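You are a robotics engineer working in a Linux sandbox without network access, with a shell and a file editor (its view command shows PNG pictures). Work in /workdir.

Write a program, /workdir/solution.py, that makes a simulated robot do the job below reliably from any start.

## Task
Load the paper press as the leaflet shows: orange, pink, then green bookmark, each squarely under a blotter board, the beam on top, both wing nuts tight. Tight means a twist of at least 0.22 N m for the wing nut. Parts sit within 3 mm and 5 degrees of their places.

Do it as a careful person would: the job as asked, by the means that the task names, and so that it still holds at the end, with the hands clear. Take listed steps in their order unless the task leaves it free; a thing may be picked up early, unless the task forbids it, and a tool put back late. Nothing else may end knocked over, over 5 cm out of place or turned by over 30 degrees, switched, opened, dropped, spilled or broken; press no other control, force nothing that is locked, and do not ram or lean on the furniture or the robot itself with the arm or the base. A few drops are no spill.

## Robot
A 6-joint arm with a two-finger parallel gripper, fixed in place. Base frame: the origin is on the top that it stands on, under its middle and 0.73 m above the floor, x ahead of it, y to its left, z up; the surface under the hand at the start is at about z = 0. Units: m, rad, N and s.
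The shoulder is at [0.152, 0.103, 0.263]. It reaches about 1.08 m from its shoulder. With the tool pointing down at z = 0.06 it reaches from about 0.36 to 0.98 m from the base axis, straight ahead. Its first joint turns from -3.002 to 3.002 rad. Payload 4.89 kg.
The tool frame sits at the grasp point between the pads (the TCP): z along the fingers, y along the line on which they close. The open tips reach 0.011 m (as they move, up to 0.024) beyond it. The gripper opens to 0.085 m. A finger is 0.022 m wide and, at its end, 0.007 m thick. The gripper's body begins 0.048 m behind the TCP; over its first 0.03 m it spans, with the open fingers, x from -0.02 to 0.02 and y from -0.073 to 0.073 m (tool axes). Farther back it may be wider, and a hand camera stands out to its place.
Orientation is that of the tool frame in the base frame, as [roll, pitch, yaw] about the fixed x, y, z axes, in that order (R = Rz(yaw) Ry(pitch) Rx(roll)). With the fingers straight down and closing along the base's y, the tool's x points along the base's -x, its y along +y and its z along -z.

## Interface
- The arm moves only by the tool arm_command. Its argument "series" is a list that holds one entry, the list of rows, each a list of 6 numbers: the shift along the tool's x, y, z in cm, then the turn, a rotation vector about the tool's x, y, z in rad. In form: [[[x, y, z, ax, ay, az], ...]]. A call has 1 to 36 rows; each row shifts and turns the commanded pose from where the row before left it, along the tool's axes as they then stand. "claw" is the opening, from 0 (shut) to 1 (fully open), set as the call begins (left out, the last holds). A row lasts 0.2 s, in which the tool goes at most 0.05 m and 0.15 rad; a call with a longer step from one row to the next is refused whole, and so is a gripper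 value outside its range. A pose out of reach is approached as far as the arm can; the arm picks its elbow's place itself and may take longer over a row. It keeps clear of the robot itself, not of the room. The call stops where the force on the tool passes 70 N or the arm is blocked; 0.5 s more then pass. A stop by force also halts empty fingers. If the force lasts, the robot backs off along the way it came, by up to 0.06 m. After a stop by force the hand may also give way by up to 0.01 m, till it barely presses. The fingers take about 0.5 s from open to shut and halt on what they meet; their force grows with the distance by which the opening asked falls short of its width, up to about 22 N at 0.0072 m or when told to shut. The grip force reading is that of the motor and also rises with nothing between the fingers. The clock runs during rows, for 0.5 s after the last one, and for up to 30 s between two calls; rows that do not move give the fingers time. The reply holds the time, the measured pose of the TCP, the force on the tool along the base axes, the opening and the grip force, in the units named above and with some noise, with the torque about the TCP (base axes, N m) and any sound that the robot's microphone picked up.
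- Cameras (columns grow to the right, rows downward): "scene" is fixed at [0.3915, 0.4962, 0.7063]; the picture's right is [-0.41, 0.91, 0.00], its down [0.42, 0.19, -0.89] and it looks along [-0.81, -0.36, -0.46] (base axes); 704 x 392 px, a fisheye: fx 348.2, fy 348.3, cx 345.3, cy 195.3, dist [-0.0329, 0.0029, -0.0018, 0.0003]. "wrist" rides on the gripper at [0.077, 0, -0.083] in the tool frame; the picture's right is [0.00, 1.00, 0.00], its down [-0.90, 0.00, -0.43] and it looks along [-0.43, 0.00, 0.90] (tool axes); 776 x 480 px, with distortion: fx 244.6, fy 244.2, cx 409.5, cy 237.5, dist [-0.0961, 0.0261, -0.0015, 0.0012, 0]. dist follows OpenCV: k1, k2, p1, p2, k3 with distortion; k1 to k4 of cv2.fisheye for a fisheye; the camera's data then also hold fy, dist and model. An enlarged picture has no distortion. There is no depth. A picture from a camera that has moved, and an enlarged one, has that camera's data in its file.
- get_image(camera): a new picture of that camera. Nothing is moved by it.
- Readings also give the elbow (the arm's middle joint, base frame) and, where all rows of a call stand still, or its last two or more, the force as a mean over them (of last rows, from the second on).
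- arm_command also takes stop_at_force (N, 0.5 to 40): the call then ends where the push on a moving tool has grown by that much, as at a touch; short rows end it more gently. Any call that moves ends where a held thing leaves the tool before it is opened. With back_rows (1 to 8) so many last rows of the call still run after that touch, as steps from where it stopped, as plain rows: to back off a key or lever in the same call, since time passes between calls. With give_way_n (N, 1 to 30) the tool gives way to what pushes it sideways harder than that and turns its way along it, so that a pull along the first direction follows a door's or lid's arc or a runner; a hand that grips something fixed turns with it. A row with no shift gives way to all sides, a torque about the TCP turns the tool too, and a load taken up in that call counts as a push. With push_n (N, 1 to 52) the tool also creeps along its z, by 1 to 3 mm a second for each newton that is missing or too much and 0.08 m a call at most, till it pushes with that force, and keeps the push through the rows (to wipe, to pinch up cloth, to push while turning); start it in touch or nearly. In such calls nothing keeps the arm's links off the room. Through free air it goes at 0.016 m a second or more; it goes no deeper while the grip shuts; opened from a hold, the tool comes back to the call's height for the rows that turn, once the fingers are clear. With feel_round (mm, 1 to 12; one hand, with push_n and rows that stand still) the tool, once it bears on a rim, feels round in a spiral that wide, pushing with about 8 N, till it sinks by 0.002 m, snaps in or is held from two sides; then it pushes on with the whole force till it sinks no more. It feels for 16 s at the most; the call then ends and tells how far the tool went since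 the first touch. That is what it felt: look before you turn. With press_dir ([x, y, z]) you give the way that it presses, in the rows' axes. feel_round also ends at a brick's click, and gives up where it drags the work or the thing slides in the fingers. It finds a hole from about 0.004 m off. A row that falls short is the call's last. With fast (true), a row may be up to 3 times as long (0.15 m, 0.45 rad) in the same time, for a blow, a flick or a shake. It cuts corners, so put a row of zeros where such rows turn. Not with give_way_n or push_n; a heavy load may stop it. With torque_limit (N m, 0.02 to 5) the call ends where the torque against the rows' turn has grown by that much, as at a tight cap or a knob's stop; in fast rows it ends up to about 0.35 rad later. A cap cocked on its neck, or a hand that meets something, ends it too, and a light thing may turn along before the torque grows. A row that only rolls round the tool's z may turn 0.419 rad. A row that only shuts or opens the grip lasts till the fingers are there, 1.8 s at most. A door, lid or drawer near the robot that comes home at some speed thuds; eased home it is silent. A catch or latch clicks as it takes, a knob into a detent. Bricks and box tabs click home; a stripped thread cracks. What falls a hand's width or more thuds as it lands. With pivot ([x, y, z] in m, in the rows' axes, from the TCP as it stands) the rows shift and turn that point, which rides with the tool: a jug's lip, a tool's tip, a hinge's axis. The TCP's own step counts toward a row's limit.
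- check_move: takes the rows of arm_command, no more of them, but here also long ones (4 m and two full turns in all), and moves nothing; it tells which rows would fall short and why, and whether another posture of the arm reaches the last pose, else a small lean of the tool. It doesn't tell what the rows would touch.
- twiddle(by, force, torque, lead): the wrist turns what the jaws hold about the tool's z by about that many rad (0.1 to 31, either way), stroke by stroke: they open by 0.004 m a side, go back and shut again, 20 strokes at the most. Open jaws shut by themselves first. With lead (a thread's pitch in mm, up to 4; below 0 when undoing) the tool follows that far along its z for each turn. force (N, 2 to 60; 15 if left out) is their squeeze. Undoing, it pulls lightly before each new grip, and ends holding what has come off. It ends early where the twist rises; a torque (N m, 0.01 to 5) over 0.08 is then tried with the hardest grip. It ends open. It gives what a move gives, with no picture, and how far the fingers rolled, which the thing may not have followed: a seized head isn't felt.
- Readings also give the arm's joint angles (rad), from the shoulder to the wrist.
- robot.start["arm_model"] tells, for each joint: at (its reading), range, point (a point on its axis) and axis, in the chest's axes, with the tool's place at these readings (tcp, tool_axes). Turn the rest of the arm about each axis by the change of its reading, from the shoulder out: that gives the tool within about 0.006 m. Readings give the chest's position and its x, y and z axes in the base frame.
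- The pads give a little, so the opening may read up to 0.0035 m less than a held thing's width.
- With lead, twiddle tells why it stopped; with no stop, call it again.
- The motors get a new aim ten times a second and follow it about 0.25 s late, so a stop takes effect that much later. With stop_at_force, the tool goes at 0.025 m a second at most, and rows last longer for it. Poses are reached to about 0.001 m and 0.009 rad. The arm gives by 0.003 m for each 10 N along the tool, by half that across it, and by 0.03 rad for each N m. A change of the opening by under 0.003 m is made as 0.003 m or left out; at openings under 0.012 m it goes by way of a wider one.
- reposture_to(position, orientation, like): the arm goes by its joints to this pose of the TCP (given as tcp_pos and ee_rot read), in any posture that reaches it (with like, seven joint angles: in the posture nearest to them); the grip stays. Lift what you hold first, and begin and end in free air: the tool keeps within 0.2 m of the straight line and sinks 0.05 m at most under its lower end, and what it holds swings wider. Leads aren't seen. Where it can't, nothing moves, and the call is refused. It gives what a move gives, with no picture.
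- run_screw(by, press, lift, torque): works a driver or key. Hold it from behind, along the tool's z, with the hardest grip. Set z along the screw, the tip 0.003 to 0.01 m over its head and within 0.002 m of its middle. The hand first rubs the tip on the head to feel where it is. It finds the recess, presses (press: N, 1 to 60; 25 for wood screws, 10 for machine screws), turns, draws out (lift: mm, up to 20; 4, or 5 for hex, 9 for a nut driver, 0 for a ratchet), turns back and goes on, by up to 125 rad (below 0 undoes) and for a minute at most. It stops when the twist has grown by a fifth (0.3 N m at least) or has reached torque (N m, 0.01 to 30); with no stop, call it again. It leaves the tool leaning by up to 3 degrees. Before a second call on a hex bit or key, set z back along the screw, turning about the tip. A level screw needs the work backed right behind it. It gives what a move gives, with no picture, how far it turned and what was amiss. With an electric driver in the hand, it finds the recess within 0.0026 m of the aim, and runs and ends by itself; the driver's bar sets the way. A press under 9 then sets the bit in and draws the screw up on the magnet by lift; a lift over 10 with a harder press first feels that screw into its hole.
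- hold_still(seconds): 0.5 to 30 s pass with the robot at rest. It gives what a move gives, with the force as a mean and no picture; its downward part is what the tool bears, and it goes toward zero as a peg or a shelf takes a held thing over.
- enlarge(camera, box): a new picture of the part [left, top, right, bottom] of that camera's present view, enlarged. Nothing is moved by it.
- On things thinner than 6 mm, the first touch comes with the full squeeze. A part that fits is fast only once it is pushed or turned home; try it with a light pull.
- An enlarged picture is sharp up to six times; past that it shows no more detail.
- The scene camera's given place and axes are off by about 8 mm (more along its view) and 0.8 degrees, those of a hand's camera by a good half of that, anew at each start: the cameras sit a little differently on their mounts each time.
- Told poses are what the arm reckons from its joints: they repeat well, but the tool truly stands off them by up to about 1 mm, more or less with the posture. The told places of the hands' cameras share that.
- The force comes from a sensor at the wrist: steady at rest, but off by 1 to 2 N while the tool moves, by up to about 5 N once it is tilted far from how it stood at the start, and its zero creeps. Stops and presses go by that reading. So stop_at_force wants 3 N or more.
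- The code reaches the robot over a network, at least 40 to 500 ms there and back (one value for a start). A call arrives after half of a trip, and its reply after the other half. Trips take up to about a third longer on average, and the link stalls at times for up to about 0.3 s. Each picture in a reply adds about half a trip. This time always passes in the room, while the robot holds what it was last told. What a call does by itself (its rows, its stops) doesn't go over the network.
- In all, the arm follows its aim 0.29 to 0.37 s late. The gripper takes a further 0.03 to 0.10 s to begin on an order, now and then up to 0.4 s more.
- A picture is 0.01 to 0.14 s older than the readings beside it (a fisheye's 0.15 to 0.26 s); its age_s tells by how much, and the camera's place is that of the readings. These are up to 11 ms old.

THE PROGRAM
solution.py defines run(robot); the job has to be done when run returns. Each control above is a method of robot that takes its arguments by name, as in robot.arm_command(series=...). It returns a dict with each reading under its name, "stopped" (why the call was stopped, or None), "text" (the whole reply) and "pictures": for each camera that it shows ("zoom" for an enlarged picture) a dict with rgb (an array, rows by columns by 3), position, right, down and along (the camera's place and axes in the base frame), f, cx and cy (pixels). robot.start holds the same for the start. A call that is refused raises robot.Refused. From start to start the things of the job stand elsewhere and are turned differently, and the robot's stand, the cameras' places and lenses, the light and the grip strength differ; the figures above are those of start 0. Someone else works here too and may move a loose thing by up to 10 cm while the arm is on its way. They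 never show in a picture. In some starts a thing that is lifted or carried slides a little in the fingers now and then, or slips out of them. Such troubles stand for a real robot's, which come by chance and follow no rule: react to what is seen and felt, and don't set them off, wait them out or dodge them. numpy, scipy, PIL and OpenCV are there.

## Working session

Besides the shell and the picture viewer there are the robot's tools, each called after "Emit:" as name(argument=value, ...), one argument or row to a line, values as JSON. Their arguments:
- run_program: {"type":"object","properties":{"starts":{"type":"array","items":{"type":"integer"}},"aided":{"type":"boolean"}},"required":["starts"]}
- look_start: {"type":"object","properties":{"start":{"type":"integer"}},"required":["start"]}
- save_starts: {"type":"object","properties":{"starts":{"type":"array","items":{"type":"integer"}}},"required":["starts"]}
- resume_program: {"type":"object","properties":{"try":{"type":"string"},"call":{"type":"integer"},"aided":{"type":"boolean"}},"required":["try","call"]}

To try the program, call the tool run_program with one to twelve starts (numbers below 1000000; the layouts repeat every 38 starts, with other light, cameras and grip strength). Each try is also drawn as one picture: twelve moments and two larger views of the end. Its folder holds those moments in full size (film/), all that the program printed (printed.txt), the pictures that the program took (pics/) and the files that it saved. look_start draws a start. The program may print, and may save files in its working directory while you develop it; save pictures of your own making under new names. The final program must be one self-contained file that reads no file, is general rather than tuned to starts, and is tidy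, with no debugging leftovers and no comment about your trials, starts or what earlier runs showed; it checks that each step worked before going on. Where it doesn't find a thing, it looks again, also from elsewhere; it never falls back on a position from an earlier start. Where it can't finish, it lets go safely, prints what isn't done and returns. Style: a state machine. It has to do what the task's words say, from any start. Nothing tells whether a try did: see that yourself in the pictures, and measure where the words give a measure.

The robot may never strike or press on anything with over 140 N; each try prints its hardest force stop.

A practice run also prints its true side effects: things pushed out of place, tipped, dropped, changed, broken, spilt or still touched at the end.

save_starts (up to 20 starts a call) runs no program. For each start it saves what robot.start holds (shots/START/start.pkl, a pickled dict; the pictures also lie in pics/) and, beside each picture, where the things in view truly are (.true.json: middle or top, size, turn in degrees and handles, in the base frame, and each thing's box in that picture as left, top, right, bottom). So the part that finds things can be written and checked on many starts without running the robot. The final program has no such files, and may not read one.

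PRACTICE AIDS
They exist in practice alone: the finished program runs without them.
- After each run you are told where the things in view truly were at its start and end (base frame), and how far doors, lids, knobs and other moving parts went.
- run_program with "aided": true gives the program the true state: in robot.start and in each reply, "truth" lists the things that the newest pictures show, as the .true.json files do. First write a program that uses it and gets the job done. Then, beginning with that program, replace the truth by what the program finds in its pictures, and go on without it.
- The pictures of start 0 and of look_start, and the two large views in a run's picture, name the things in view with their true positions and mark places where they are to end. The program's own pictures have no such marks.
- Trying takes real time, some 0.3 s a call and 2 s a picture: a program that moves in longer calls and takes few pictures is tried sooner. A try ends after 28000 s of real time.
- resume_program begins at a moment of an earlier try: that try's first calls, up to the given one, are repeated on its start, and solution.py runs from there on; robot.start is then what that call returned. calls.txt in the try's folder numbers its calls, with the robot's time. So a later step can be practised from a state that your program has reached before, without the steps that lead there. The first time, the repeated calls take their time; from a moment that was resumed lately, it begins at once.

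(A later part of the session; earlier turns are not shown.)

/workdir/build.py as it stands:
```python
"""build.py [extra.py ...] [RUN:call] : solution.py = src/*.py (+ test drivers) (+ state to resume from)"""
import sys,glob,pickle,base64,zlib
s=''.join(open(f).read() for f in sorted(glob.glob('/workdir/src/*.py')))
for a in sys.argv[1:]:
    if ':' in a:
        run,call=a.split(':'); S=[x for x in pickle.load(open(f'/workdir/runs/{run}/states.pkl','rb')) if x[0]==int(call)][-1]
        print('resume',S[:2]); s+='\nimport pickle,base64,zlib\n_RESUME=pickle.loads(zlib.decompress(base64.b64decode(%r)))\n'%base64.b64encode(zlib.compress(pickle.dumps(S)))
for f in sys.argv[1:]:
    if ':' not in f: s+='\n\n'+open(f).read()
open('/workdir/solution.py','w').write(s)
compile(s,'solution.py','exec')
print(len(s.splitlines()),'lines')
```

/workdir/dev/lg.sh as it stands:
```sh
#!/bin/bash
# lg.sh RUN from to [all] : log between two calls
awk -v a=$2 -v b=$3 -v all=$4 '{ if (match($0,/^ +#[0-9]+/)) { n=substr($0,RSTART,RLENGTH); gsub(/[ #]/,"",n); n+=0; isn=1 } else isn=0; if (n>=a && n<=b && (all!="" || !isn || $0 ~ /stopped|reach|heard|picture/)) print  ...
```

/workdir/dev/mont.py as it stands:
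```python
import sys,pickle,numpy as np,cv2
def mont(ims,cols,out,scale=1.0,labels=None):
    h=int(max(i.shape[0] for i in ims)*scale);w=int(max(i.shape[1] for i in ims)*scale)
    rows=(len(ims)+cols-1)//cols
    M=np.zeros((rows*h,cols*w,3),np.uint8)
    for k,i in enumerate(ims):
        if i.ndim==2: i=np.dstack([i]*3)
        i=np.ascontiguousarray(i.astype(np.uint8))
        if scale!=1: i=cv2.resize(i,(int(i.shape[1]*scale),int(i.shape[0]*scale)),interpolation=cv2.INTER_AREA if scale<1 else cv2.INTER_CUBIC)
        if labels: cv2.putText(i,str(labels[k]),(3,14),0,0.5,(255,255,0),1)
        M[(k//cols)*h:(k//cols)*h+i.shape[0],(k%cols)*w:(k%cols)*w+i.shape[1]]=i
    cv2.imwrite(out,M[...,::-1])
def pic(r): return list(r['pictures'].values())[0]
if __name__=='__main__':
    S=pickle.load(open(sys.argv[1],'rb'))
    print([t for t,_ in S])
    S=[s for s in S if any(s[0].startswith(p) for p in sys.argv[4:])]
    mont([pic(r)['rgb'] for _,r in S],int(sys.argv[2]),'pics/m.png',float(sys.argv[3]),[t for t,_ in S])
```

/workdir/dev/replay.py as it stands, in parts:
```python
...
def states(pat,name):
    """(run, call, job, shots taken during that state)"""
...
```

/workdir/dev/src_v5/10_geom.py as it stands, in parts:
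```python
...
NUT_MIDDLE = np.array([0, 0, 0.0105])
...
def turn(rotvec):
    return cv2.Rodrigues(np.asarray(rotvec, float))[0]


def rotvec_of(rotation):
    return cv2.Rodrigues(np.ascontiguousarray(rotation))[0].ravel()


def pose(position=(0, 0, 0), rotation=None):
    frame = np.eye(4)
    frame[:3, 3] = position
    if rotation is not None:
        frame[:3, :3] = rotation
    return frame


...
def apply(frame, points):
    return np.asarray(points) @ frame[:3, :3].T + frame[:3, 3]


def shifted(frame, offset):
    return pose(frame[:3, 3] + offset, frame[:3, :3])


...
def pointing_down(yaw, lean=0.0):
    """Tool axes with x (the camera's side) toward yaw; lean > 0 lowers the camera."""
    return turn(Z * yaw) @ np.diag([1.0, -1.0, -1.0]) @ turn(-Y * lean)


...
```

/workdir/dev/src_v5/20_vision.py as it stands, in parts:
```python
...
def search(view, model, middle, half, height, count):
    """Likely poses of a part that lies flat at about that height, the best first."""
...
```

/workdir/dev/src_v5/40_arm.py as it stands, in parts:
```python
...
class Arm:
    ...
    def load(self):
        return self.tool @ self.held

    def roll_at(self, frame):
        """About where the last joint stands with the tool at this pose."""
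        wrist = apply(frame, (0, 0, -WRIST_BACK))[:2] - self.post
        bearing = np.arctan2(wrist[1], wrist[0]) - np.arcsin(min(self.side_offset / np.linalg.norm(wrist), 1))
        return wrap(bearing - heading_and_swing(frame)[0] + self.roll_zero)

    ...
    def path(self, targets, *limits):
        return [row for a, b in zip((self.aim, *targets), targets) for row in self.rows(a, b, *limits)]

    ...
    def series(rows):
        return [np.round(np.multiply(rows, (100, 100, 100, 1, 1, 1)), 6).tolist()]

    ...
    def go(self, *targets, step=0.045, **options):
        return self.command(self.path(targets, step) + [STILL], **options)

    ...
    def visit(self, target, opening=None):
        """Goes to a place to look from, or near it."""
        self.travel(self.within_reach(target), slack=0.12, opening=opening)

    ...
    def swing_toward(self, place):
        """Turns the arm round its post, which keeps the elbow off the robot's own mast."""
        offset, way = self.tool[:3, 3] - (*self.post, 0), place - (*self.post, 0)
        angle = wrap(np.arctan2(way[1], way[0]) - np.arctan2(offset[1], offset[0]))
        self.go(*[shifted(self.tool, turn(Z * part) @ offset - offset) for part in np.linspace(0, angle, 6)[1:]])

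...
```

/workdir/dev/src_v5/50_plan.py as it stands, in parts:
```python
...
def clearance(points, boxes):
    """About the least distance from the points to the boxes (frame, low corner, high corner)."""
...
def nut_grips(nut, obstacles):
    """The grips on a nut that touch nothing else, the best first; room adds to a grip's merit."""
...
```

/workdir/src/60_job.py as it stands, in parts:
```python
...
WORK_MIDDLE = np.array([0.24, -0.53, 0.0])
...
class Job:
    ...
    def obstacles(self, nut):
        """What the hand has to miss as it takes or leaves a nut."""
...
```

```bash
cd /workdir && cat dev/lib.py dev/at.py; bash dev/lg.sh 047_start155 348 392 | cut -c1-150 | grep -v picture | grep -E "inspect_nut|SETBACK|brass_spots"; echo; bash dev/lg.sh 047_start167 26 60 | cut -c1-150 | grep -E "inspect_nut|SETBACK|brass_spots"; echo; bash dev/lg.sh 047_start152 90 97 a | cut -c1-150; echo;  bash dev/lg.sh 047_start176 0 26 | grep -E "find_parts|inspect|brass"
```

```text
import sys,glob,pickle,time
sys.path.insert(0,'/workdir/dev')
for _f in sorted(glob.glob('/workdir/src/*.py')): exec(compile(open(_f).read(),_f,'exec'))
from mont import mont,pic
np.set_printoptions(precision=2,suppress=True,linewidth=170)
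def mkview(r,cam): return View(pic(r),cam,pose(*r['tool']),r.get('w',.085))
def draw(view,fits,scale=1):
    im=cv2.resize(np.clip(view.rgb,0,255).astype(np.uint8),None,fx=scale,fy=scale)
    for f in fits:
        for m in f.matches:
            if m.view is view:
                u=view.project(apply(f.frame,m.points));ag=m.agree(f.frame)
                for p,a,v in zip(u,ag,m.visible): cv2.circle(im,tuple(np.round((p+.5)*scale-.5).astype(int)),1,(0,255,0) if a else (255,0,0) if v else (0,0,255),-1)
    return im
def data():
    for f in sorted(glob.glob('/workdir/runs/012_*/shots.pkl')): yield int(f.split('start')[1].split('/')[0]),pickle.load(open(f,'rb'))
NAME={'press base':'base','blotter board':'board','press beam':'beam','beam rest':'beam rest','orange bookmark':'orange','pink bookmark':'pink','green bookmark':'green'}
def truth(T,kind):
    return [flat_pose([*t['centre'][:2],{'base':.03,'beam rest':.008}.get(kind,t['foot_top_z'][1])],np.radians(t['yaw'])) for t in T if NAME.get(t['name'])==kind]
def shots(run):
    """views of a traced run"""
    S=pickle.load(open(glob.glob(f'/workdir/runs/{run}')[0]+'/shots.pkl','rb')); out=[]
    for s in S:
        cam=Camera(); cam.mount,cam.cast,cam.offset=s['mount'],s['cast'],s.get('offset',np.zeros(3))
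        v=View({**s['pic'],'rgb':cv2.imdecode(s['pic']['rgb'],1)},cam,s['tool'],s['w']); v.truth=s['truth']; v.call=s['call']; v.w=s['w']; out.append(v)
    return out
def F6(x,y,z,a,b,c): return pose(np.array([x,y,z])/1e3,turn(np.radians([a,b,c])))
def view_from(s):
    cam=Camera(); cam.mount,cam.cast,cam.offset=s['mount'],s['cast'],s.get('offset',np.zeros(3))
    v=View({**s['pic'],'rgb':cv2.imdecode(s['pic']['rgb'],1)},cam,s['tool'],s['w']); v.truth=s['truth']; v.call=s['call']; v.w=s['w']; return v
"""at.py cols scale RUN:call ... : pictures by call number"""
exec(open('/workdir/dev/lib.py').read())
ims=[];lab=[];C={}
for a in sys.argv[3:]:
    run,calls=a.split(':')
    S=C.setdefault(run,pickle.load(open(glob.glob(f'/workdir/runs/{run}')[0]+'/shots.pkl','rb')))
    for c in calls.split(','):
        s=min(S,key=lambda s:abs(s['call']-int(c))); ims.append(view_from(s).rgb); lab.append(s['call'])
mont(ims,int(sys.argv[1]),'/workdir/pics/m.png',float(sys.argv[2]),lab); print([i.shape for i in ims])
> inspect_nut [  60. -603.   10.]
 < inspect_nut (60.1 -603.3 -0.2|0.0 0.0 -178.7)  (0.2s)
 ! take_nut SETBACK the fingers did not get a wing nut
> inspect_nut [  60. -603.   10.]
 < brass_spots [[ 110. -659.   12.]]  (0.1s)
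 < brass_spots [[ 104. -635.   42.]]  (0.0s)
 < brass_spots [[  94. -599.   90.]]  (0.1s)
 < inspect_nut (112.4 -662.3 -0.5|0.0 0.0 -6.9)  (1.1s)

> inspect_nut [ 126. -702.   12.]
 < inspect_nut (123.7 -710.3 9.1|14.1 121.6 118.2)  (3.2s)
 ! take_nut SETBACK the fingers did not get a wing nut
> inspect_nut [ 126. -700.    9.]
 < brass_spots [[ 154. -654.   12.]]  (0.0s)
 < brass_spots [[ 150. -646.   42.]]  (0.1s)
 < inspect_nut (151.2 -663.9 8.3|60.0 105.9 116.3)  (6.2s)

 #90 picture 31
 < fit_nut Fit(364.3 -665.8 9.7|73.3 -66.0 -66.1) s0.86 seen1.00 [0.74 0.96 0.84]  (2.1s)
 < find_nut (364.3 -665.8 9.7|73.3 -66.0 -66.1)  (3.0s)
 < inspect_nut (364.3 -665.8 9.7|73.3 -66.0 -66.1)  (3.2s)
 < find_nut take_nut  (3.2s)
== STATE take_nut at call 90
> take_nut
 #92 t156.8 (353.4 -666.2 125.7|0.1 0.3 94.7) w30.3 g0.0 F[-0.3  0.2  0. ] Tz0.000 q6 0.15 
 #93 t158.5 (353.7 -667.1 47.4|0.1 0.3 94.6) w30.3 g0.1 F[ 0.1 -0.1  0.1] Tz0.010 q6 0.15 
 #94 t160.8 (353.9 -667.3 26.0|-0.2 -0.3 94.6) w30.3 g0.0 F[-0.2  0.5  0.7] Tz0.010 q6 0.15 
 #95 t162.5 (353.9 -667.3 26.1|-0.2 -0.3 94.6) w8.7 g0.1 F[-0.2  0.4  0.8] Tz0.000 q6 0.15
 ! take_nut SETBACK the fingers did not get a wing nut
== STATE recover at call 95
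> recover
> release
 #96 t164.2 (353.9 -667.2 26.0|-0.2 -0.3 94.6) w51.9 g0.0 F[-0.1  0.4  0.6] Tz0.010 q6 0.15
 #97 t165.7 (354.1 -666.9 66.1|-0.2 -0.3 94.6) w51.9 g0.0 F[-0.4  0.3 -0.6] Tz-0.010 q6 0.15 
 < release None  (0.0s)
 < recover choose  (0.0s)
== STATE find_nut at call 97
> find_nut
> inspect_nut [ 354. -667.    9.]

 < find_parts [(253.5 -541.5 31.9|0.0 0.0 92.9)]  (1.4s)
 < find_parts [(234.3 -804.4 22.7|0.0 0.0 89.6) (398.1 -805.4 23.6|0.0 0.0 89.6) (316.2 -805.0 22.9|0.0 0.0 89.6)]  (4.6s)
 < find_parts [(300.1 -277.1 18.7|0.0 0.0 94.2)]  (0.9s)
 < find_parts [(381.5 -271.2 18.9|0.0 0.0 94.2)]  (0.9s)
 < find_parts [(218.7 -283.0 18.0|0.0 0.0 94.1)]  (1.4s)
 < brass_spots [[ 360. -648.   12.] [ 150. -432.   12.]]  (0.1s)
 < brass_spots [[ 356. -640.   41.] [ 160. -438.   41.]]  (0.1s)
 < brass_seen [[ 360. -648.   12.] [ 150. -432.   12.]]  (0.2s)
 < find_parts [(416.8 -529.0 24.1|0.0 0.0 90.0)]  (3.1s)
> inspect beam (416.8 -529.0 24.1|0.0 0.0 90.0)
 < inspect (416.0 -528.8 24.5|0.0 0.0 89.9)  (0.2s)
> inspect_nut [ 360. -648.   12.]
```

```bash
cd /workdir && cat dev/moved2.py; cat > dev/moved3.py <<'EOF'
import glob,re,numpy as np
for d in sorted(glob.glob('/workdir/runs/0[2-9]*')):
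    try: L=open(d+'/log.txt').read().split('\n')
    except: continue
    last=None; pend=None
    for l in L:
        m=re.match(r'\s+< (inspect_nut|inspect) \(([-\d.]+) ([-\d.]+) ([-\d.]+)',l)
        if m:
            p=np.array([float(m[i]) for i in (2,3,4)])
            if pend is not None:
                print(d.split('/')[-1],pend,m[1],last,'->',p,'%.0f'%np.linalg.norm((p-last)[:2])); pend=None
            last=p
        m=re.search(r'! (take_nut|take_part) SETBACK (the fingers.*)',l)
        if m: pend=m[2][:50]
EOF
python dev/moved3.py | awk '$NF>25'
```

```text
"""things seen at a new place (near the table) before any grip was closed near their old place"""
exec(open('/workdir/dev/lib.py').read())
import os,re
n=0
for pat in sys.argv[1:]:
  for d in sorted(glob.glob('/workdir/runs/%s*'%pat)):
    if not os.path.exists(d+'/shots.pkl') or not os.path.exists(d+'/log.txt'): continue
    try: P=pickle.load(open(d+'/shots.pkl','rb'))
    except Exception: continue
    if not isinstance(P,list) or not P or 'call' not in P[0] or P[0]['call']>0: continue
    n+=1
    L=open(d+'/log.txt').read()
    T=np.array([[float(x) for x in m] for m in re.findall(r'#(\d+) t[\d.]+ \(([-\d.]+) ([-\d.]+) ([-\d.]+)\|',L)])
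    known={}; out=[]
    for s in P:
        for t in s['truth'] or []:
            c=np.array(t['centre'])*1e3; K=known.setdefault(t['name'],[])
            if any(np.linalg.norm(c[:2]-k[:2])<8 for k in K): continue
            cap={'blotter board':3,'wing nut':2}.get(t['name'],1)
            if len(K)>=cap:
                low=T[(T[:,0]<=s['call'])&(T[:,3]<70)]
                near=[k for k in K if np.linalg.norm(c[:2]-k[:2])<130]
                if near and not any((np.linalg.norm(low[:,1:3]-k[:2],axis=1)<80).any() for k in near) : out.append((s['call'],t['name'],np.round(c-near[0])))
            K.append(c)
    if out: print(d.split('/')[-1],out[:3])
print(n,'runs')
021_start1 the fingers did not get a wing nut inspect_nut [ 120.4 -376.3    8.1] -> [ 138.3 -329.5    7.6] 50
035_start11 the fingers did not get a wing nut inspect_nut [  75.2 -481.8    8.7] -> [  60.3 -550.7    7.3] 70
042_start64 the fingers did not get a wing nut inspect_nut [ 354.9 -541.2   17.4] -> [ 382.  -576.8   21.6] 45
042_start70 the fingers came down on something at the blotter  inspect [ 135.1 -742.3    7.9] -> [ 147.  -663.2    8. ] 80
042_start73 the fingers did not get a wing nut inspect_nut [ 6.210e+01 -5.337e+02 -1.000e-01] -> [-2.000e-01 -5.803e+02  4.000e-01] 78
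042_start74 the fingers did not get a wing nut inspect_nut [  61. -603.    0.] -> [ 9.370e+01 -5.376e+02  3.000e-01] 73
042_start75 the fingers did not get a wing nut inspect_nut [ 100.7 -547.     7.6] -> [ 169.5 -477.5    8.1] 98
044_start124 the fingers did not get a wing nut inspect_nut [ 5.760e+01 -6.055e+02  4.000e-01] -> [ 1.125e+02 -5.739e+02 -1.000e-01] 63
044_start130 the fingers did not get a wing nut inspect_nut [ 153.1 -385.5    8.7] -> [ 155.4 -323.7    8.2] 62
044_start49 the fingers did not get a wing nut inspect_nut [ 6.060e+01 -4.546e+02  1.000e-01] -> [ 9.99e+01 -4.98e+02 -1.00e-01] 59
047_start152 the fingers did not get a wing nut inspect_nut [ 364.3 -665.8    9.7] -> [ 457.4 -654.9    9.6] 94
047_start155 the fingers did not get a wing nut inspect_nut [ 6.010e+01 -6.033e+02 -2.000e-01] -> [ 1.124e+02 -6.623e+02 -5.000e-01] 79
047_start167 the fingers did not get a wing nut inspect_nut [ 123.7 -710.3    9.1] -> [ 151.2 -663.9    8.3] 54
047_start179 the fingers did not get a wing nut inspect_nut [ 5.980e+01 -5.198e+02  1.000e-01] -> [ 3.410e+01 -4.599e+02 -2.000e-01] 65
```

```bash
cd /workdir && python dev/at.py 3 0.7 047_start152:104,106,108,110 047_start176:56,58 && ls runs/047_start152/film | head -20
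```

```text
[(480, 776, 3), (481, 776, 3), (481, 776, 3), (481, 776, 3), (481, 776, 3), (481, 776, 3)]
00_0s.png
01_56s.png
02_104s.png
03_147s.png
04_216s.png
05_347s.png
06_479s.png
07_748s.png
08_882s.png
09_1033s.png
10_1272s.png
11_1479s.png
```

View /workdir/pics/m.png

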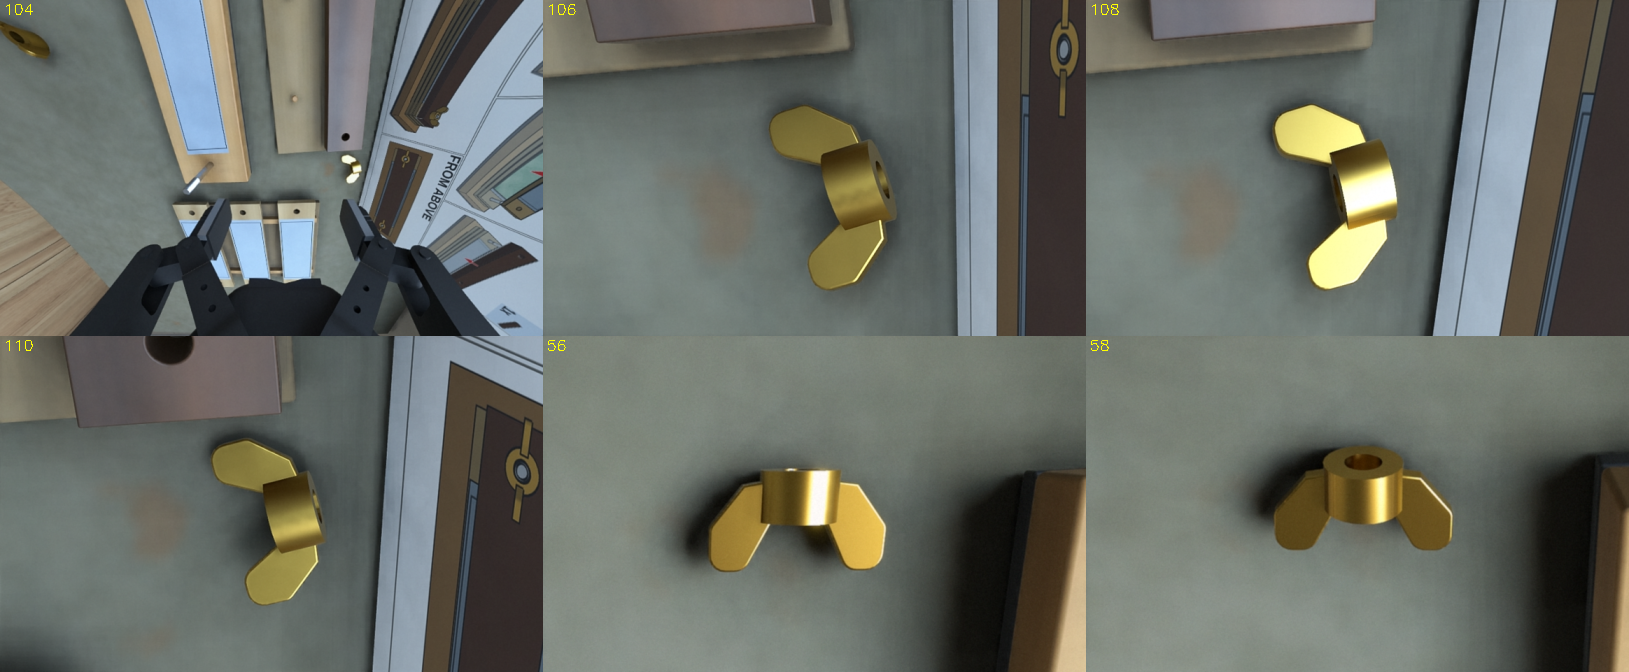

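View /workdir/runs/047_start152/film.png

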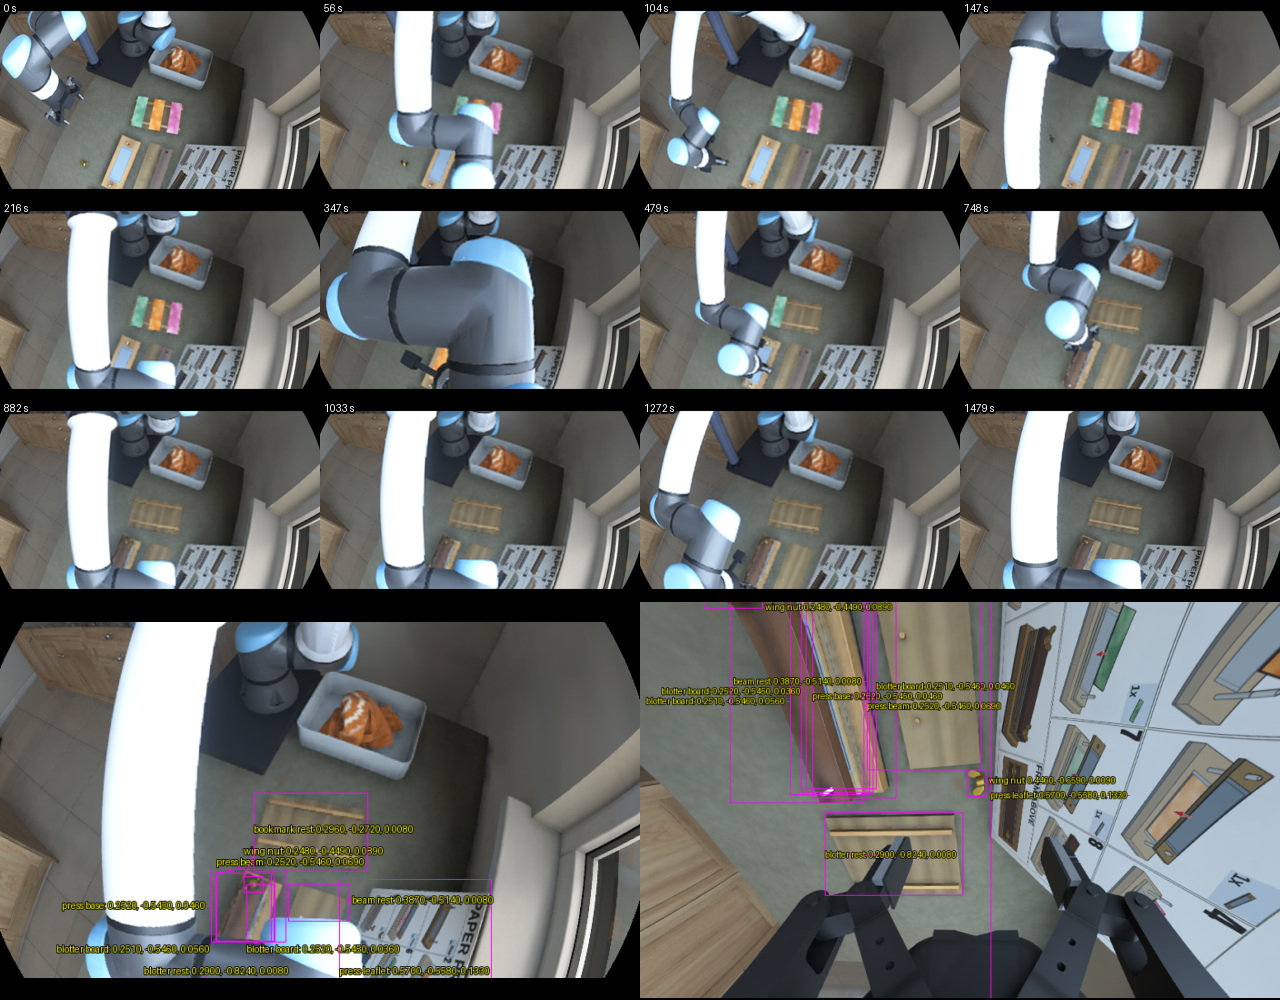

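```bash
cd /workdir && cat dev/replay.py | head -40; python - <<'EOF'
import json,glob
for f in sorted(glob.glob('/workdir/shots/*/pics/*scene*.true.json'))[:3]:
    T=json.load(open(f))
    T=T if isinstance(T,list) else T.get('things',T)
    for t in T:
        if t['name'] in ('press leaflet','bookmark rest','blotter rest','beam rest'): print(t)
EOF
```

```text
exec(open('/workdir/dev/lib.py').read())
import re,os
def thaw(o):
    if isinstance(o,tuple) and len(o)==3 and isinstance(o[0],str) and o[0]=='OBJ':
        x=object.__new__(globals()[o[1]]); x.__dict__.update({k:thaw(v) for k,v in o[2].items()}); return x
    return o
def states(pat,name):
    """(run, call, job, shots taken during that state)"""
    for d in sorted(glob.glob('/workdir/runs/%s*'%pat)):
        if not os.path.exists(d+'/states.pkl'): continue
        S=pickle.load(open(d+'/states.pkl','rb')); P=pickle.load(open(d+'/shots.pkl','rb'))
        for i,(c,n,o) in enumerate(S):
            if n==name:
                end=S[i+1][0] if i+1<len(S) else 1e9
                yield d.split('/')[-1],c,thaw(o),[s for s in P if c<s['call']<=end]
{'name': 'press leaflet', 'centre': [0.57, -0.558, 0.133], 'size': [0.42, 0.193, 0.265], 'yaw': -91.0, 'tilt': 0, 'foot_top_z': [0.0, 0.265], 'box': [-26, 287, 82, 455]}
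{'name': 'bookmark rest', 'centre': [0.302, -0.271, 0.008], 'size': [0.15, 0.24, 0.016], 'yaw': -78.0, 'tilt': 0, 'foot_top_z': [0.0, 0.016], 'box': [46, 304, 161, 419]}
{'name': 'beam rest', 'centre': [0.386, -0.514, 0.008], 'size': [0.24, 0.11, 0.016], 'yaw': -85.0, 'tilt': 0, 'foot_top_z': [0.0, 0.016], 'box': [21, 299, 86, 373]}
{'name': 'bookmark rest', 'centre': [0.317, -0.272, 0.008], 'size': [0.15, 0.24, 0.016], 'yaw': -94.0, 'tilt': 0, 'foot_top_z': [0.0, 0.016], 'box': [138, 245, 251, 372]}
{'name': 'press leaflet', 'centre': [0.556, -0.534, 0.133], 'size': [0.42, 0.193, 0.265], 'yaw': -89.0, 'tilt': 0, 'foot_top_z': [0.0, 0.265], 'box': [228, 125, 457, 293]}
{'name': 'beam rest', 'centre': [0.385, -0.53, 0.008], 'size': [0.24, 0.11, 0.016], 'yaw': -90.0, 'tilt': 0, 'foot_top_z': [0.0, 0.016], 'box': [249, 280, 376, 346]}
{'name': 'bookmark rest', 'centre': [0.315, -0.277, 0.008], 'size': [0.15, 0.24, 0.016], 'yaw': -88.0, 'tilt': 0, 'foot_top_z': [0.0, 0.016], 'box': [32, 299, 176, 486]}
{'name': 'beam rest', 'centre': [0.385, -0.53, 0.008], 'size': [0.24, 0.11, 0.016], 'yaw': -90.0, 'tilt': 0, 'foot_top_z': [0.0, 0.016], 'box': [102, 212, 233, 358]}
{'name': 'press leaflet', 'centre': [0.557, -0.526, 0.133], 'size': [0.42, 0.193, 0.265], 'yaw': -90.0, 'tilt': 0, 'foot_top_z': [0.0, 0.265], 'box': [-23, 29, 231, 343]}
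```

```bash
cd /workdir && cat > dev/st.py <<'EOF'
exec(open('/workdir/dev/lib.py').read())
def thaw(o):
    if isinstance(o,tuple) and len(o)==3 and isinstance(o[0],str) and o[0]=='OBJ':
        x=object.__new__(globals()[o[1]]); x.__dict__.update({k:thaw(v) for k,v in o[2].items()}); return x
    return o
def state(run,call,name=None):
    S=[x for x in pickle.load(open(f'/workdir/runs/{run}/states.pkl','rb')) if x[0]==call and (name is None or x[1]==name)]
    return thaw(S[-1][2])
def fr(f): return '(%.1f %.1f %.1f|%.1f %.1f %.1f)'%(*(f[:3,3]*1e3),*np.degrees(rotvec_of(f[:3,:3] if f[2,2]>-.2 else f[:3,:3]@np.diag([1.,-1,-1]))))
EOF
cat > dev/t_x.py <<'EOF'
exec(open('/workdir/dev/st.py').read())
j=state('047_start176',58,'take_nut')
print(fr(j.nut),j.brass,[fr(f) for f in j.standing],len(j.bad_grips))
obs=j.obstacles(j.nut)
for b in obs: print(fr(b[0]),np.array(b[1])*1e3,np.array(b[2])*1e3,clearance([apply(j.nut,NUT_MIDDLE)],[b]))
G=list(itertools.islice(nut_grips(j.nut,obs),60)); print(len(G))
for g in G[:60:4]: print(fr(g.tool),g.merit,j.arm.roll_at(g.tool))
print(j.arm.post,j.arm.shoulder_height,j.arm.side_offset,j.arm.roll_zero)
EOF
python dev/t_x.py
```

```text
(150.5 -422.5 6.8|88.5 0.1 -0.7) [array([ 0.06, -0.52,  0.01]), array([ 0.15, -0.43,  0.01])] ['(60.8 -520.3 -0.9|0.0 0.0 179.4)'] 0
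(255.4 -544.7 29.3|0.0 0.0 92.8) [-125.  -45. -200.] [125.  45.   0.] 0.05432176425374029
(255.4 -544.7 29.3|0.0 0.0 92.8) [ 93.  -4. -50.] [101.   4.  62.] 0.09532176425374028
(255.4 -544.7 29.3|0.0 0.0 92.8) [-101.   -4.  -50.] [-93.   4.  62.] 0.20981890379952015
(234.3 -804.4 22.7|0.0 0.0 89.6) [-113.  -42. -200.] [113.  42.   0.] 0.25783143241876083
(316.2 -805.0 22.9|0.0 0.0 89.6) [-113.  -42. -200.] [113.  42.   0.] 0.2577547925693551
(398.1 -805.4 23.6|0.0 0.0 89.6) [-113.  -42. -200.] [113.  42.   0.] 0.25787559560245676
(300.1 -277.1 18.7|0.0 0.0 94.2) [ -75.  -39. -200.] [75. 39.  0.] 0.1215604087082306
(381.5 -271.2 18.9|0.0 0.0 94.2) [ -75.  -39. -200.] [75. 39.  0.] 0.20321667286333348
(218.7 -283.0 18.0|0.0 0.0 94.1) [ -75.  -39. -200.] [75. 39.  0.] 0.06968867729703544
(455.0 0.0 0.0|0.0 20.1 0.0) [    0. -2000.  -100.] [ 200. 2000.  290.] 0.28853086281373075
(60.8 -520.3 9.6|0.0 0.0 0.0) [-22. -22. -30.] [22. 22. 13.] 0.06759530479524795
(386.0 -528.8 6.5|0.0 0.0 89.9) [-120.  -55. -200.] [120.  55.   0.] 0.18075434223317227
(386.0 -528.8 6.5|0.0 0.0 89.9) [-53.5  24.5 -50. ] [-46.5  31.5   8. ] 0.20425434223317226
(386.0 -528.8 6.5|0.0 0.0 89.9) [ 46.5  24.5 -50. ] [53.5 31.5  8. ] 0.20425434223317226
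(416.0 -528.8 24.5|0.0 0.0 89.9) [-115.  -22. -200.] [115.  22.   0.] 0.2437543422331723
60
(150.4 -441.0 21.6|0.0 0.0 -90.4) 4.5 3.0478290215168187
(150.4 -441.0 25.6|0.0 0.0 -90.4) 4.159787857735825 3.0478290215168187
(150.4 -443.8 23.1|9.0 9.0 -90.1) 4.0063565893024125 3.0577751979206163
(150.4 -440.8 23.1|9.0 9.0 -90.1) 3.9139757163218585 3.057258475134116
(150.4 -444.6 24.6|9.0 9.0 -90.1) 3.7602904220111038 3.0579137676681443
(150.4 -444.0 25.6|0.0 0.0 -90.4) 3.6797878577358247 3.0484810182935247
(150.4 -432.0 25.6|0.0 0.0 -90.4) 3.6197878577358247 3.0458166330159147
(150.4 -435.0 23.1|9.0 9.0 -90.1) 3.56 3.0562055845059497
(150.3 -445.7 23.8|15.8 15.7 -89.4) 3.4834334708018613 3.063751551226897
(150.4 -437.9 23.1|9.0 9.0 -90.1) 3.4400000000000004 3.0567353114477642
(150.4 -438.7 25.8|9.0 9.0 -90.1) 3.400290422011104 3.0568773542198855
(150.4 -437.3 25.8|-9.0 -9.0 -90.1) 3.3263224155517195 3.034919659078853
(150.4 -441.6 25.2|9.0 9.0 -90.1) 3.2802904220111033 3.057398765122609
(150.4 -435.8 26.4|9.0 9.0 -90.1) 3.2202904220111037 3.0563494134383093
(150.3 -445.7 23.8|15.8 15.7 -89.4) 3.1834334708018606 3.063751551226897
[0.06 0.  ] 0.263 0.13439358999999998 -3.141187306437275
```

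```bash
cd /workdir && cat > dev/x_map.py <<'EOF'
def run(robot):
    import re
    job=Job(robot); arm=job.arm
    arm.go(shifted(arm.tool, Z * max(0.35 - arm.tool[2, 3], 0))); arm.swing_toward(WORK_MIDDLE)
    arm.visit(pose((0.15,-0.55,0.2),pointing_down(np.pi/2)))
    out=[]
    for lean_dir,name in ((np.zeros(3),'vertical'),(Y*0.4,'wrist+x'),(X*0.4,'wrist-y')):
      for z in (0.025,0.13,0.22) if name=='vertical' else (0.025,):
        row=[]
        for y in (-0.32,-0.38,-0.44,-0.5,-0.56,-0.62,-0.68,-0.76):
            ax=turn(lean_dir)@pointing_down(np.pi/2)
            a,b=pose((0.15,y,z),ax),pose((-0.2,y,z),ax)
            rows=arm.path([a],0.2,0.4); n=len(rows); rows+=arm.rows(a,b,0.0118)
            t=robot.check_move(series=arm.series(rows))['text']
            m=re.search(r'fall short: row (\d+)',t)
            row.append(round(150-350*(int(m[1])-1-n)/(len(rows)-n)) if m else -200)
        print(name,z,row)
    print(arm.post,arm.shoulder_height,t[-300:])
EOF
python build.py dev/x_map.py
```

```text
1956 lines
```

Emit:
run_program(
  starts=[179,152,176],
  aided=true,
)

```text
start 179: the program ran to its end; ended at 10 s after 43 calls; force stops 0; side effects: none; picture: runs/048_start179/film.png
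truly, at the start (base frame, m): press base middle [0.249, -0.551, 0.046], turned -97.0 degrees; orange bookmark middle [0.317, -0.288, 0.017], turned -89.0 degrees; blotter board middle [0.21, -0.835, 0.02], turned -82.0 degrees; pink bookmark middle [0.399, -0.287, 0.017], turned -89.0 degrees; blotter board middle [0.291, -0.824, 0.02], turned -82.0 degrees; green bookmark middle [0.235, -0.289, 0.017], turned -89.0 degrees; blotter board middle [0.372, -0.813, 0.02], turned -82.0 degrees; press beam middle [0.415, -0.53, 0.017], turned -90.0 degrees; wing nut middle [0.349, -0.409, 0.017], turned -153.0 degrees; wing nut middle [0.355, -0.624, 0.017], turned -21.0 degrees; bookmark rest middle [0.317, -0.288, 0.008], turned -89.0 degrees; press leaflet middle [0.566, -0.538, 0.133], turned -93.0 degrees; beam rest middle [0.385, -0.53, 0.008], turned -90.0 degrees; orange t-shirt middle [0.301, 0.053, 0.036], its own corners (two of the hem, then the upper outer ends) [[0.305, -0.026, 0.005], [0.297, 0.046, 0.005], [0.399, 0.102, 0.005], [0.224, -0.002, 0.005]], the middle of its top edge [0.324, 0.137, 0.009], 21% lying open; shirt basket middle [0.31, 0.05, 0.043], turned 0.0 degrees
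truly, at the end (base frame, m): press base middle [0.249, -0.551, 0.046], turned -97.0 degrees; orange bookmark middle [0.317, -0.288, 0.017], turned -89.0 degrees; blotter board middle [0.21, -0.835, 0.02], turned -82.0 degrees; pink bookmark middle [0.399, -0.287, 0.017], turned -89.0 degrees; blotter board middle [0.291, -0.824, 0.02], turned -82.0 degrees; green bookmark middle [0.235, -0.289, 0.017], turned -89.0 degrees; blotter board middle [0.372, -0.813, 0.02], turned -82.0 degrees; press beam middle [0.415, -0.53, 0.017], turned -90.0 degrees; wing nut middle [0.349, -0.409, 0.017], turned -153.0 degrees; wing nut middle [0.355, -0.624, 0.017], turned -21.0 degrees; beam rest middle [0.385, -0.53, 0.008], turned -90.0 degrees; blotter rest middle [0.291, -0.824, 0.008], turned -82.0 degrees; bookmark rest middle [0.317, -0.288, 0.008], turned -89.0 degrees; press leaflet middle [0.566, -0.538, 0.133], turned -93.0 degrees
vertical 0.025 [115, 80, 57, 10, -48, -130, -200, -200]
vertical 0.13 [92, 92, 10, 22, 10, -37, -107, -200]
vertical 0.22 [92, 92, 33, -13, -2, -13, -72, -200]
wrist+x 0.025 [10, -25, -60, -118, -200, -200, -200, -200]
wrist-y 0.025 [68, 45, -13, -72, -200, -200, -200, -200]
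[0.06 0.  ] 0.2631 every row is in reach

start 152: the program ran to its end; ended at 18 s after 43 calls; force stops 0; side effects: none; picture: runs/048_start152/film.png
truly, at the start (base frame, m): press base middle [0.252, -0.547, 0.046], turned -87.0 degrees; orange bookmark middle [0.302, -0.27, 0.017], turned -78.0 degrees; blotter board middle [0.208, -0.827, 0.02], turned -88.0 degrees; pink bookmark middle [0.383, -0.253, 0.017], turned -78.0 degrees; blotter board middle [0.29, -0.824, 0.02], turned -88.0 degrees; green bookmark middle [0.222, -0.288, 0.017], turned -78.0 degrees; blotter board middle [0.372, -0.821, 0.02], turned -88.0 degrees; press beam middle [0.416, -0.512, 0.017], turned -85.0 degrees; wing nut middle [0.352, -0.667, 0.009], turned -85.0 degrees; wing nut middle [0.09, -0.628, 0.009], turned -162.0 degrees; bookmark rest middle [0.302, -0.27, 0.008], turned -78.0 degrees; beam rest middle [0.387, -0.514, 0.008], turned -85.0 degrees
truly, at the end (base frame, m): press base middle [0.252, -0.547, 0.046], turned -87.0 degrees; orange bookmark middle [0.302, -0.27, 0.017], turned -78.0 degrees; blotter board middle [0.208, -0.827, 0.02], turned -88.0 degrees; pink bookmark middle [0.383, -0.253, 0.017], turned -78.0 degrees; blotter board middle [0.29, -0.824, 0.02], turned -88.0 degrees; green bookmark middle [0.222, -0.288, 0.017], turned -78.0 degrees; blotter board middle [0.372, -0.821, 0.02], turned -88.0 degrees; press beam middle [0.416, -0.512, 0.017], turned -85.0 degrees; wing nut middle [0.352, -0.667, 0.009], turned -85.0 degrees; wing nut middle [0.09, -0.628, 0.009], turned -162.0 degrees; beam rest middle [0.387, -0.514, 0.008], turned -85.0 degrees; blotter rest middle [0.29, -0.824, 0.008], turned -88.0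 degrees; bookmark rest middle [0.302, -0.27, 0.008], turned -78.0 degrees; press leaflet middle [0.57, -0.558, 0.133], turned -91.0 degrees
vertical 0.025 [115, 80, 57, 10, -48, -130, -200, -200]
vertical 0.13 [92, 92, 10, 22, 10, -37, -107, -200]
vertical 0.22 [92, 92, 33, -13, -2, -13, -72, -200]
wrist+x 0.025 [22, -25, -60, -118, -188, -200, -200, -200]
wrist-y 0.025 [68, 45, -13, -72, -200, -200, -200, -200]
[0.06 0.  ] 0.2629 every row is in reach

start 176: the program ran to its end; ended at 12 s after 43 calls; force stops 0; side effects: none; picture: runs/048_start176/film.png
truly, at the start (base frame, m): press base middle [0.254, -0.546, 0.046], turned -87.0 degrees; orange bookmark middle [0.299, -0.278, 0.017], turned -86.0 degrees; blotter board middle [0.233, -0.805, 0.02], turned -90.0 degrees; pink bookmark middle [0.381, -0.272, 0.017], turned -86.0 degrees; blotter board middle [0.315, -0.805, 0.02], turned -90.0 degrees; green bookmark middle [0.217, -0.284, 0.017], turned -86.0 degrees; blotter board middle [0.397, -0.806, 0.02], turned -90.0 degrees; press beam middle [0.415, -0.53, 0.017], turned -90.0 degrees; wing nut middle [0.356, -0.648, 0.017], turned -97.0 degrees; wing nut middle [0.149, -0.434, 0.009], turned 1.0 degrees; beam rest middle [0.385, -0.53, 0.008], turned -90.0 degrees; blotter rest middle [0.315, -0.805, 0.008], turned -90.0 degrees; press leaflet middle [0.566, -0.556, 0.133], turned -90.0 degrees; bookmark rest middle [0.299, -0.278, 0.008], turned -86.0 degrees
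truly, at the end (base frame, m): press base middle [0.254, -0.546, 0.046], turned -87.0 degrees; orange bookmark middle [0.299, -0.278, 0.017], turned -86.0 degrees; blotter board middle [0.233, -0.805, 0.02], turned -90.0 degrees; pink bookmark middle [0.381, -0.272, 0.017], turned -86.0 degrees; blotter board middle [0.315, -0.805, 0.02], turned -90.0 degrees; green bookmark middle [0.217, -0.284, 0.017], turned -86.0 degrees; blotter board middle [0.397, -0.806, 0.02], turned -90.0 degrees; press beam middle [0.415, -0.53, 0.017], turned -90.0 degrees; wing nut middle [0.356, -0.648, 0.017], turned -97.0 degrees; wing nut middle [0.149, -0.434, 0.009], turned 1.0 degrees; beam rest middle [0.385, -0.53, 0.008], turned -90.0 degrees; blotter rest middle [0.315, -0.805, 0.008], turned -90.0 degrees; bookmark rest middle [0.299, -0.278, 0.008], turned -86.0 degrees; press leaflet middle [0.566, -0.556, 0.133], turned -90.0 degrees
vertical 0.025 [115, 80, 57, 10, -48, -130, -200, -200]
vertical 0.13 [92, 92, 10, 22, 10, -37, -107, -200]
vertical 0.22 [92, 92, 33, -13, -2, -13, -72, -200]
wrist+x 0.025 [22, -25, -60, -118, -188, -200, -200, -200]
wrist-y 0.025 [68, 45, -13, -72, -200, -200, -200, -200]
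[0.06 0.  ] 0.263 every row is in reach
```

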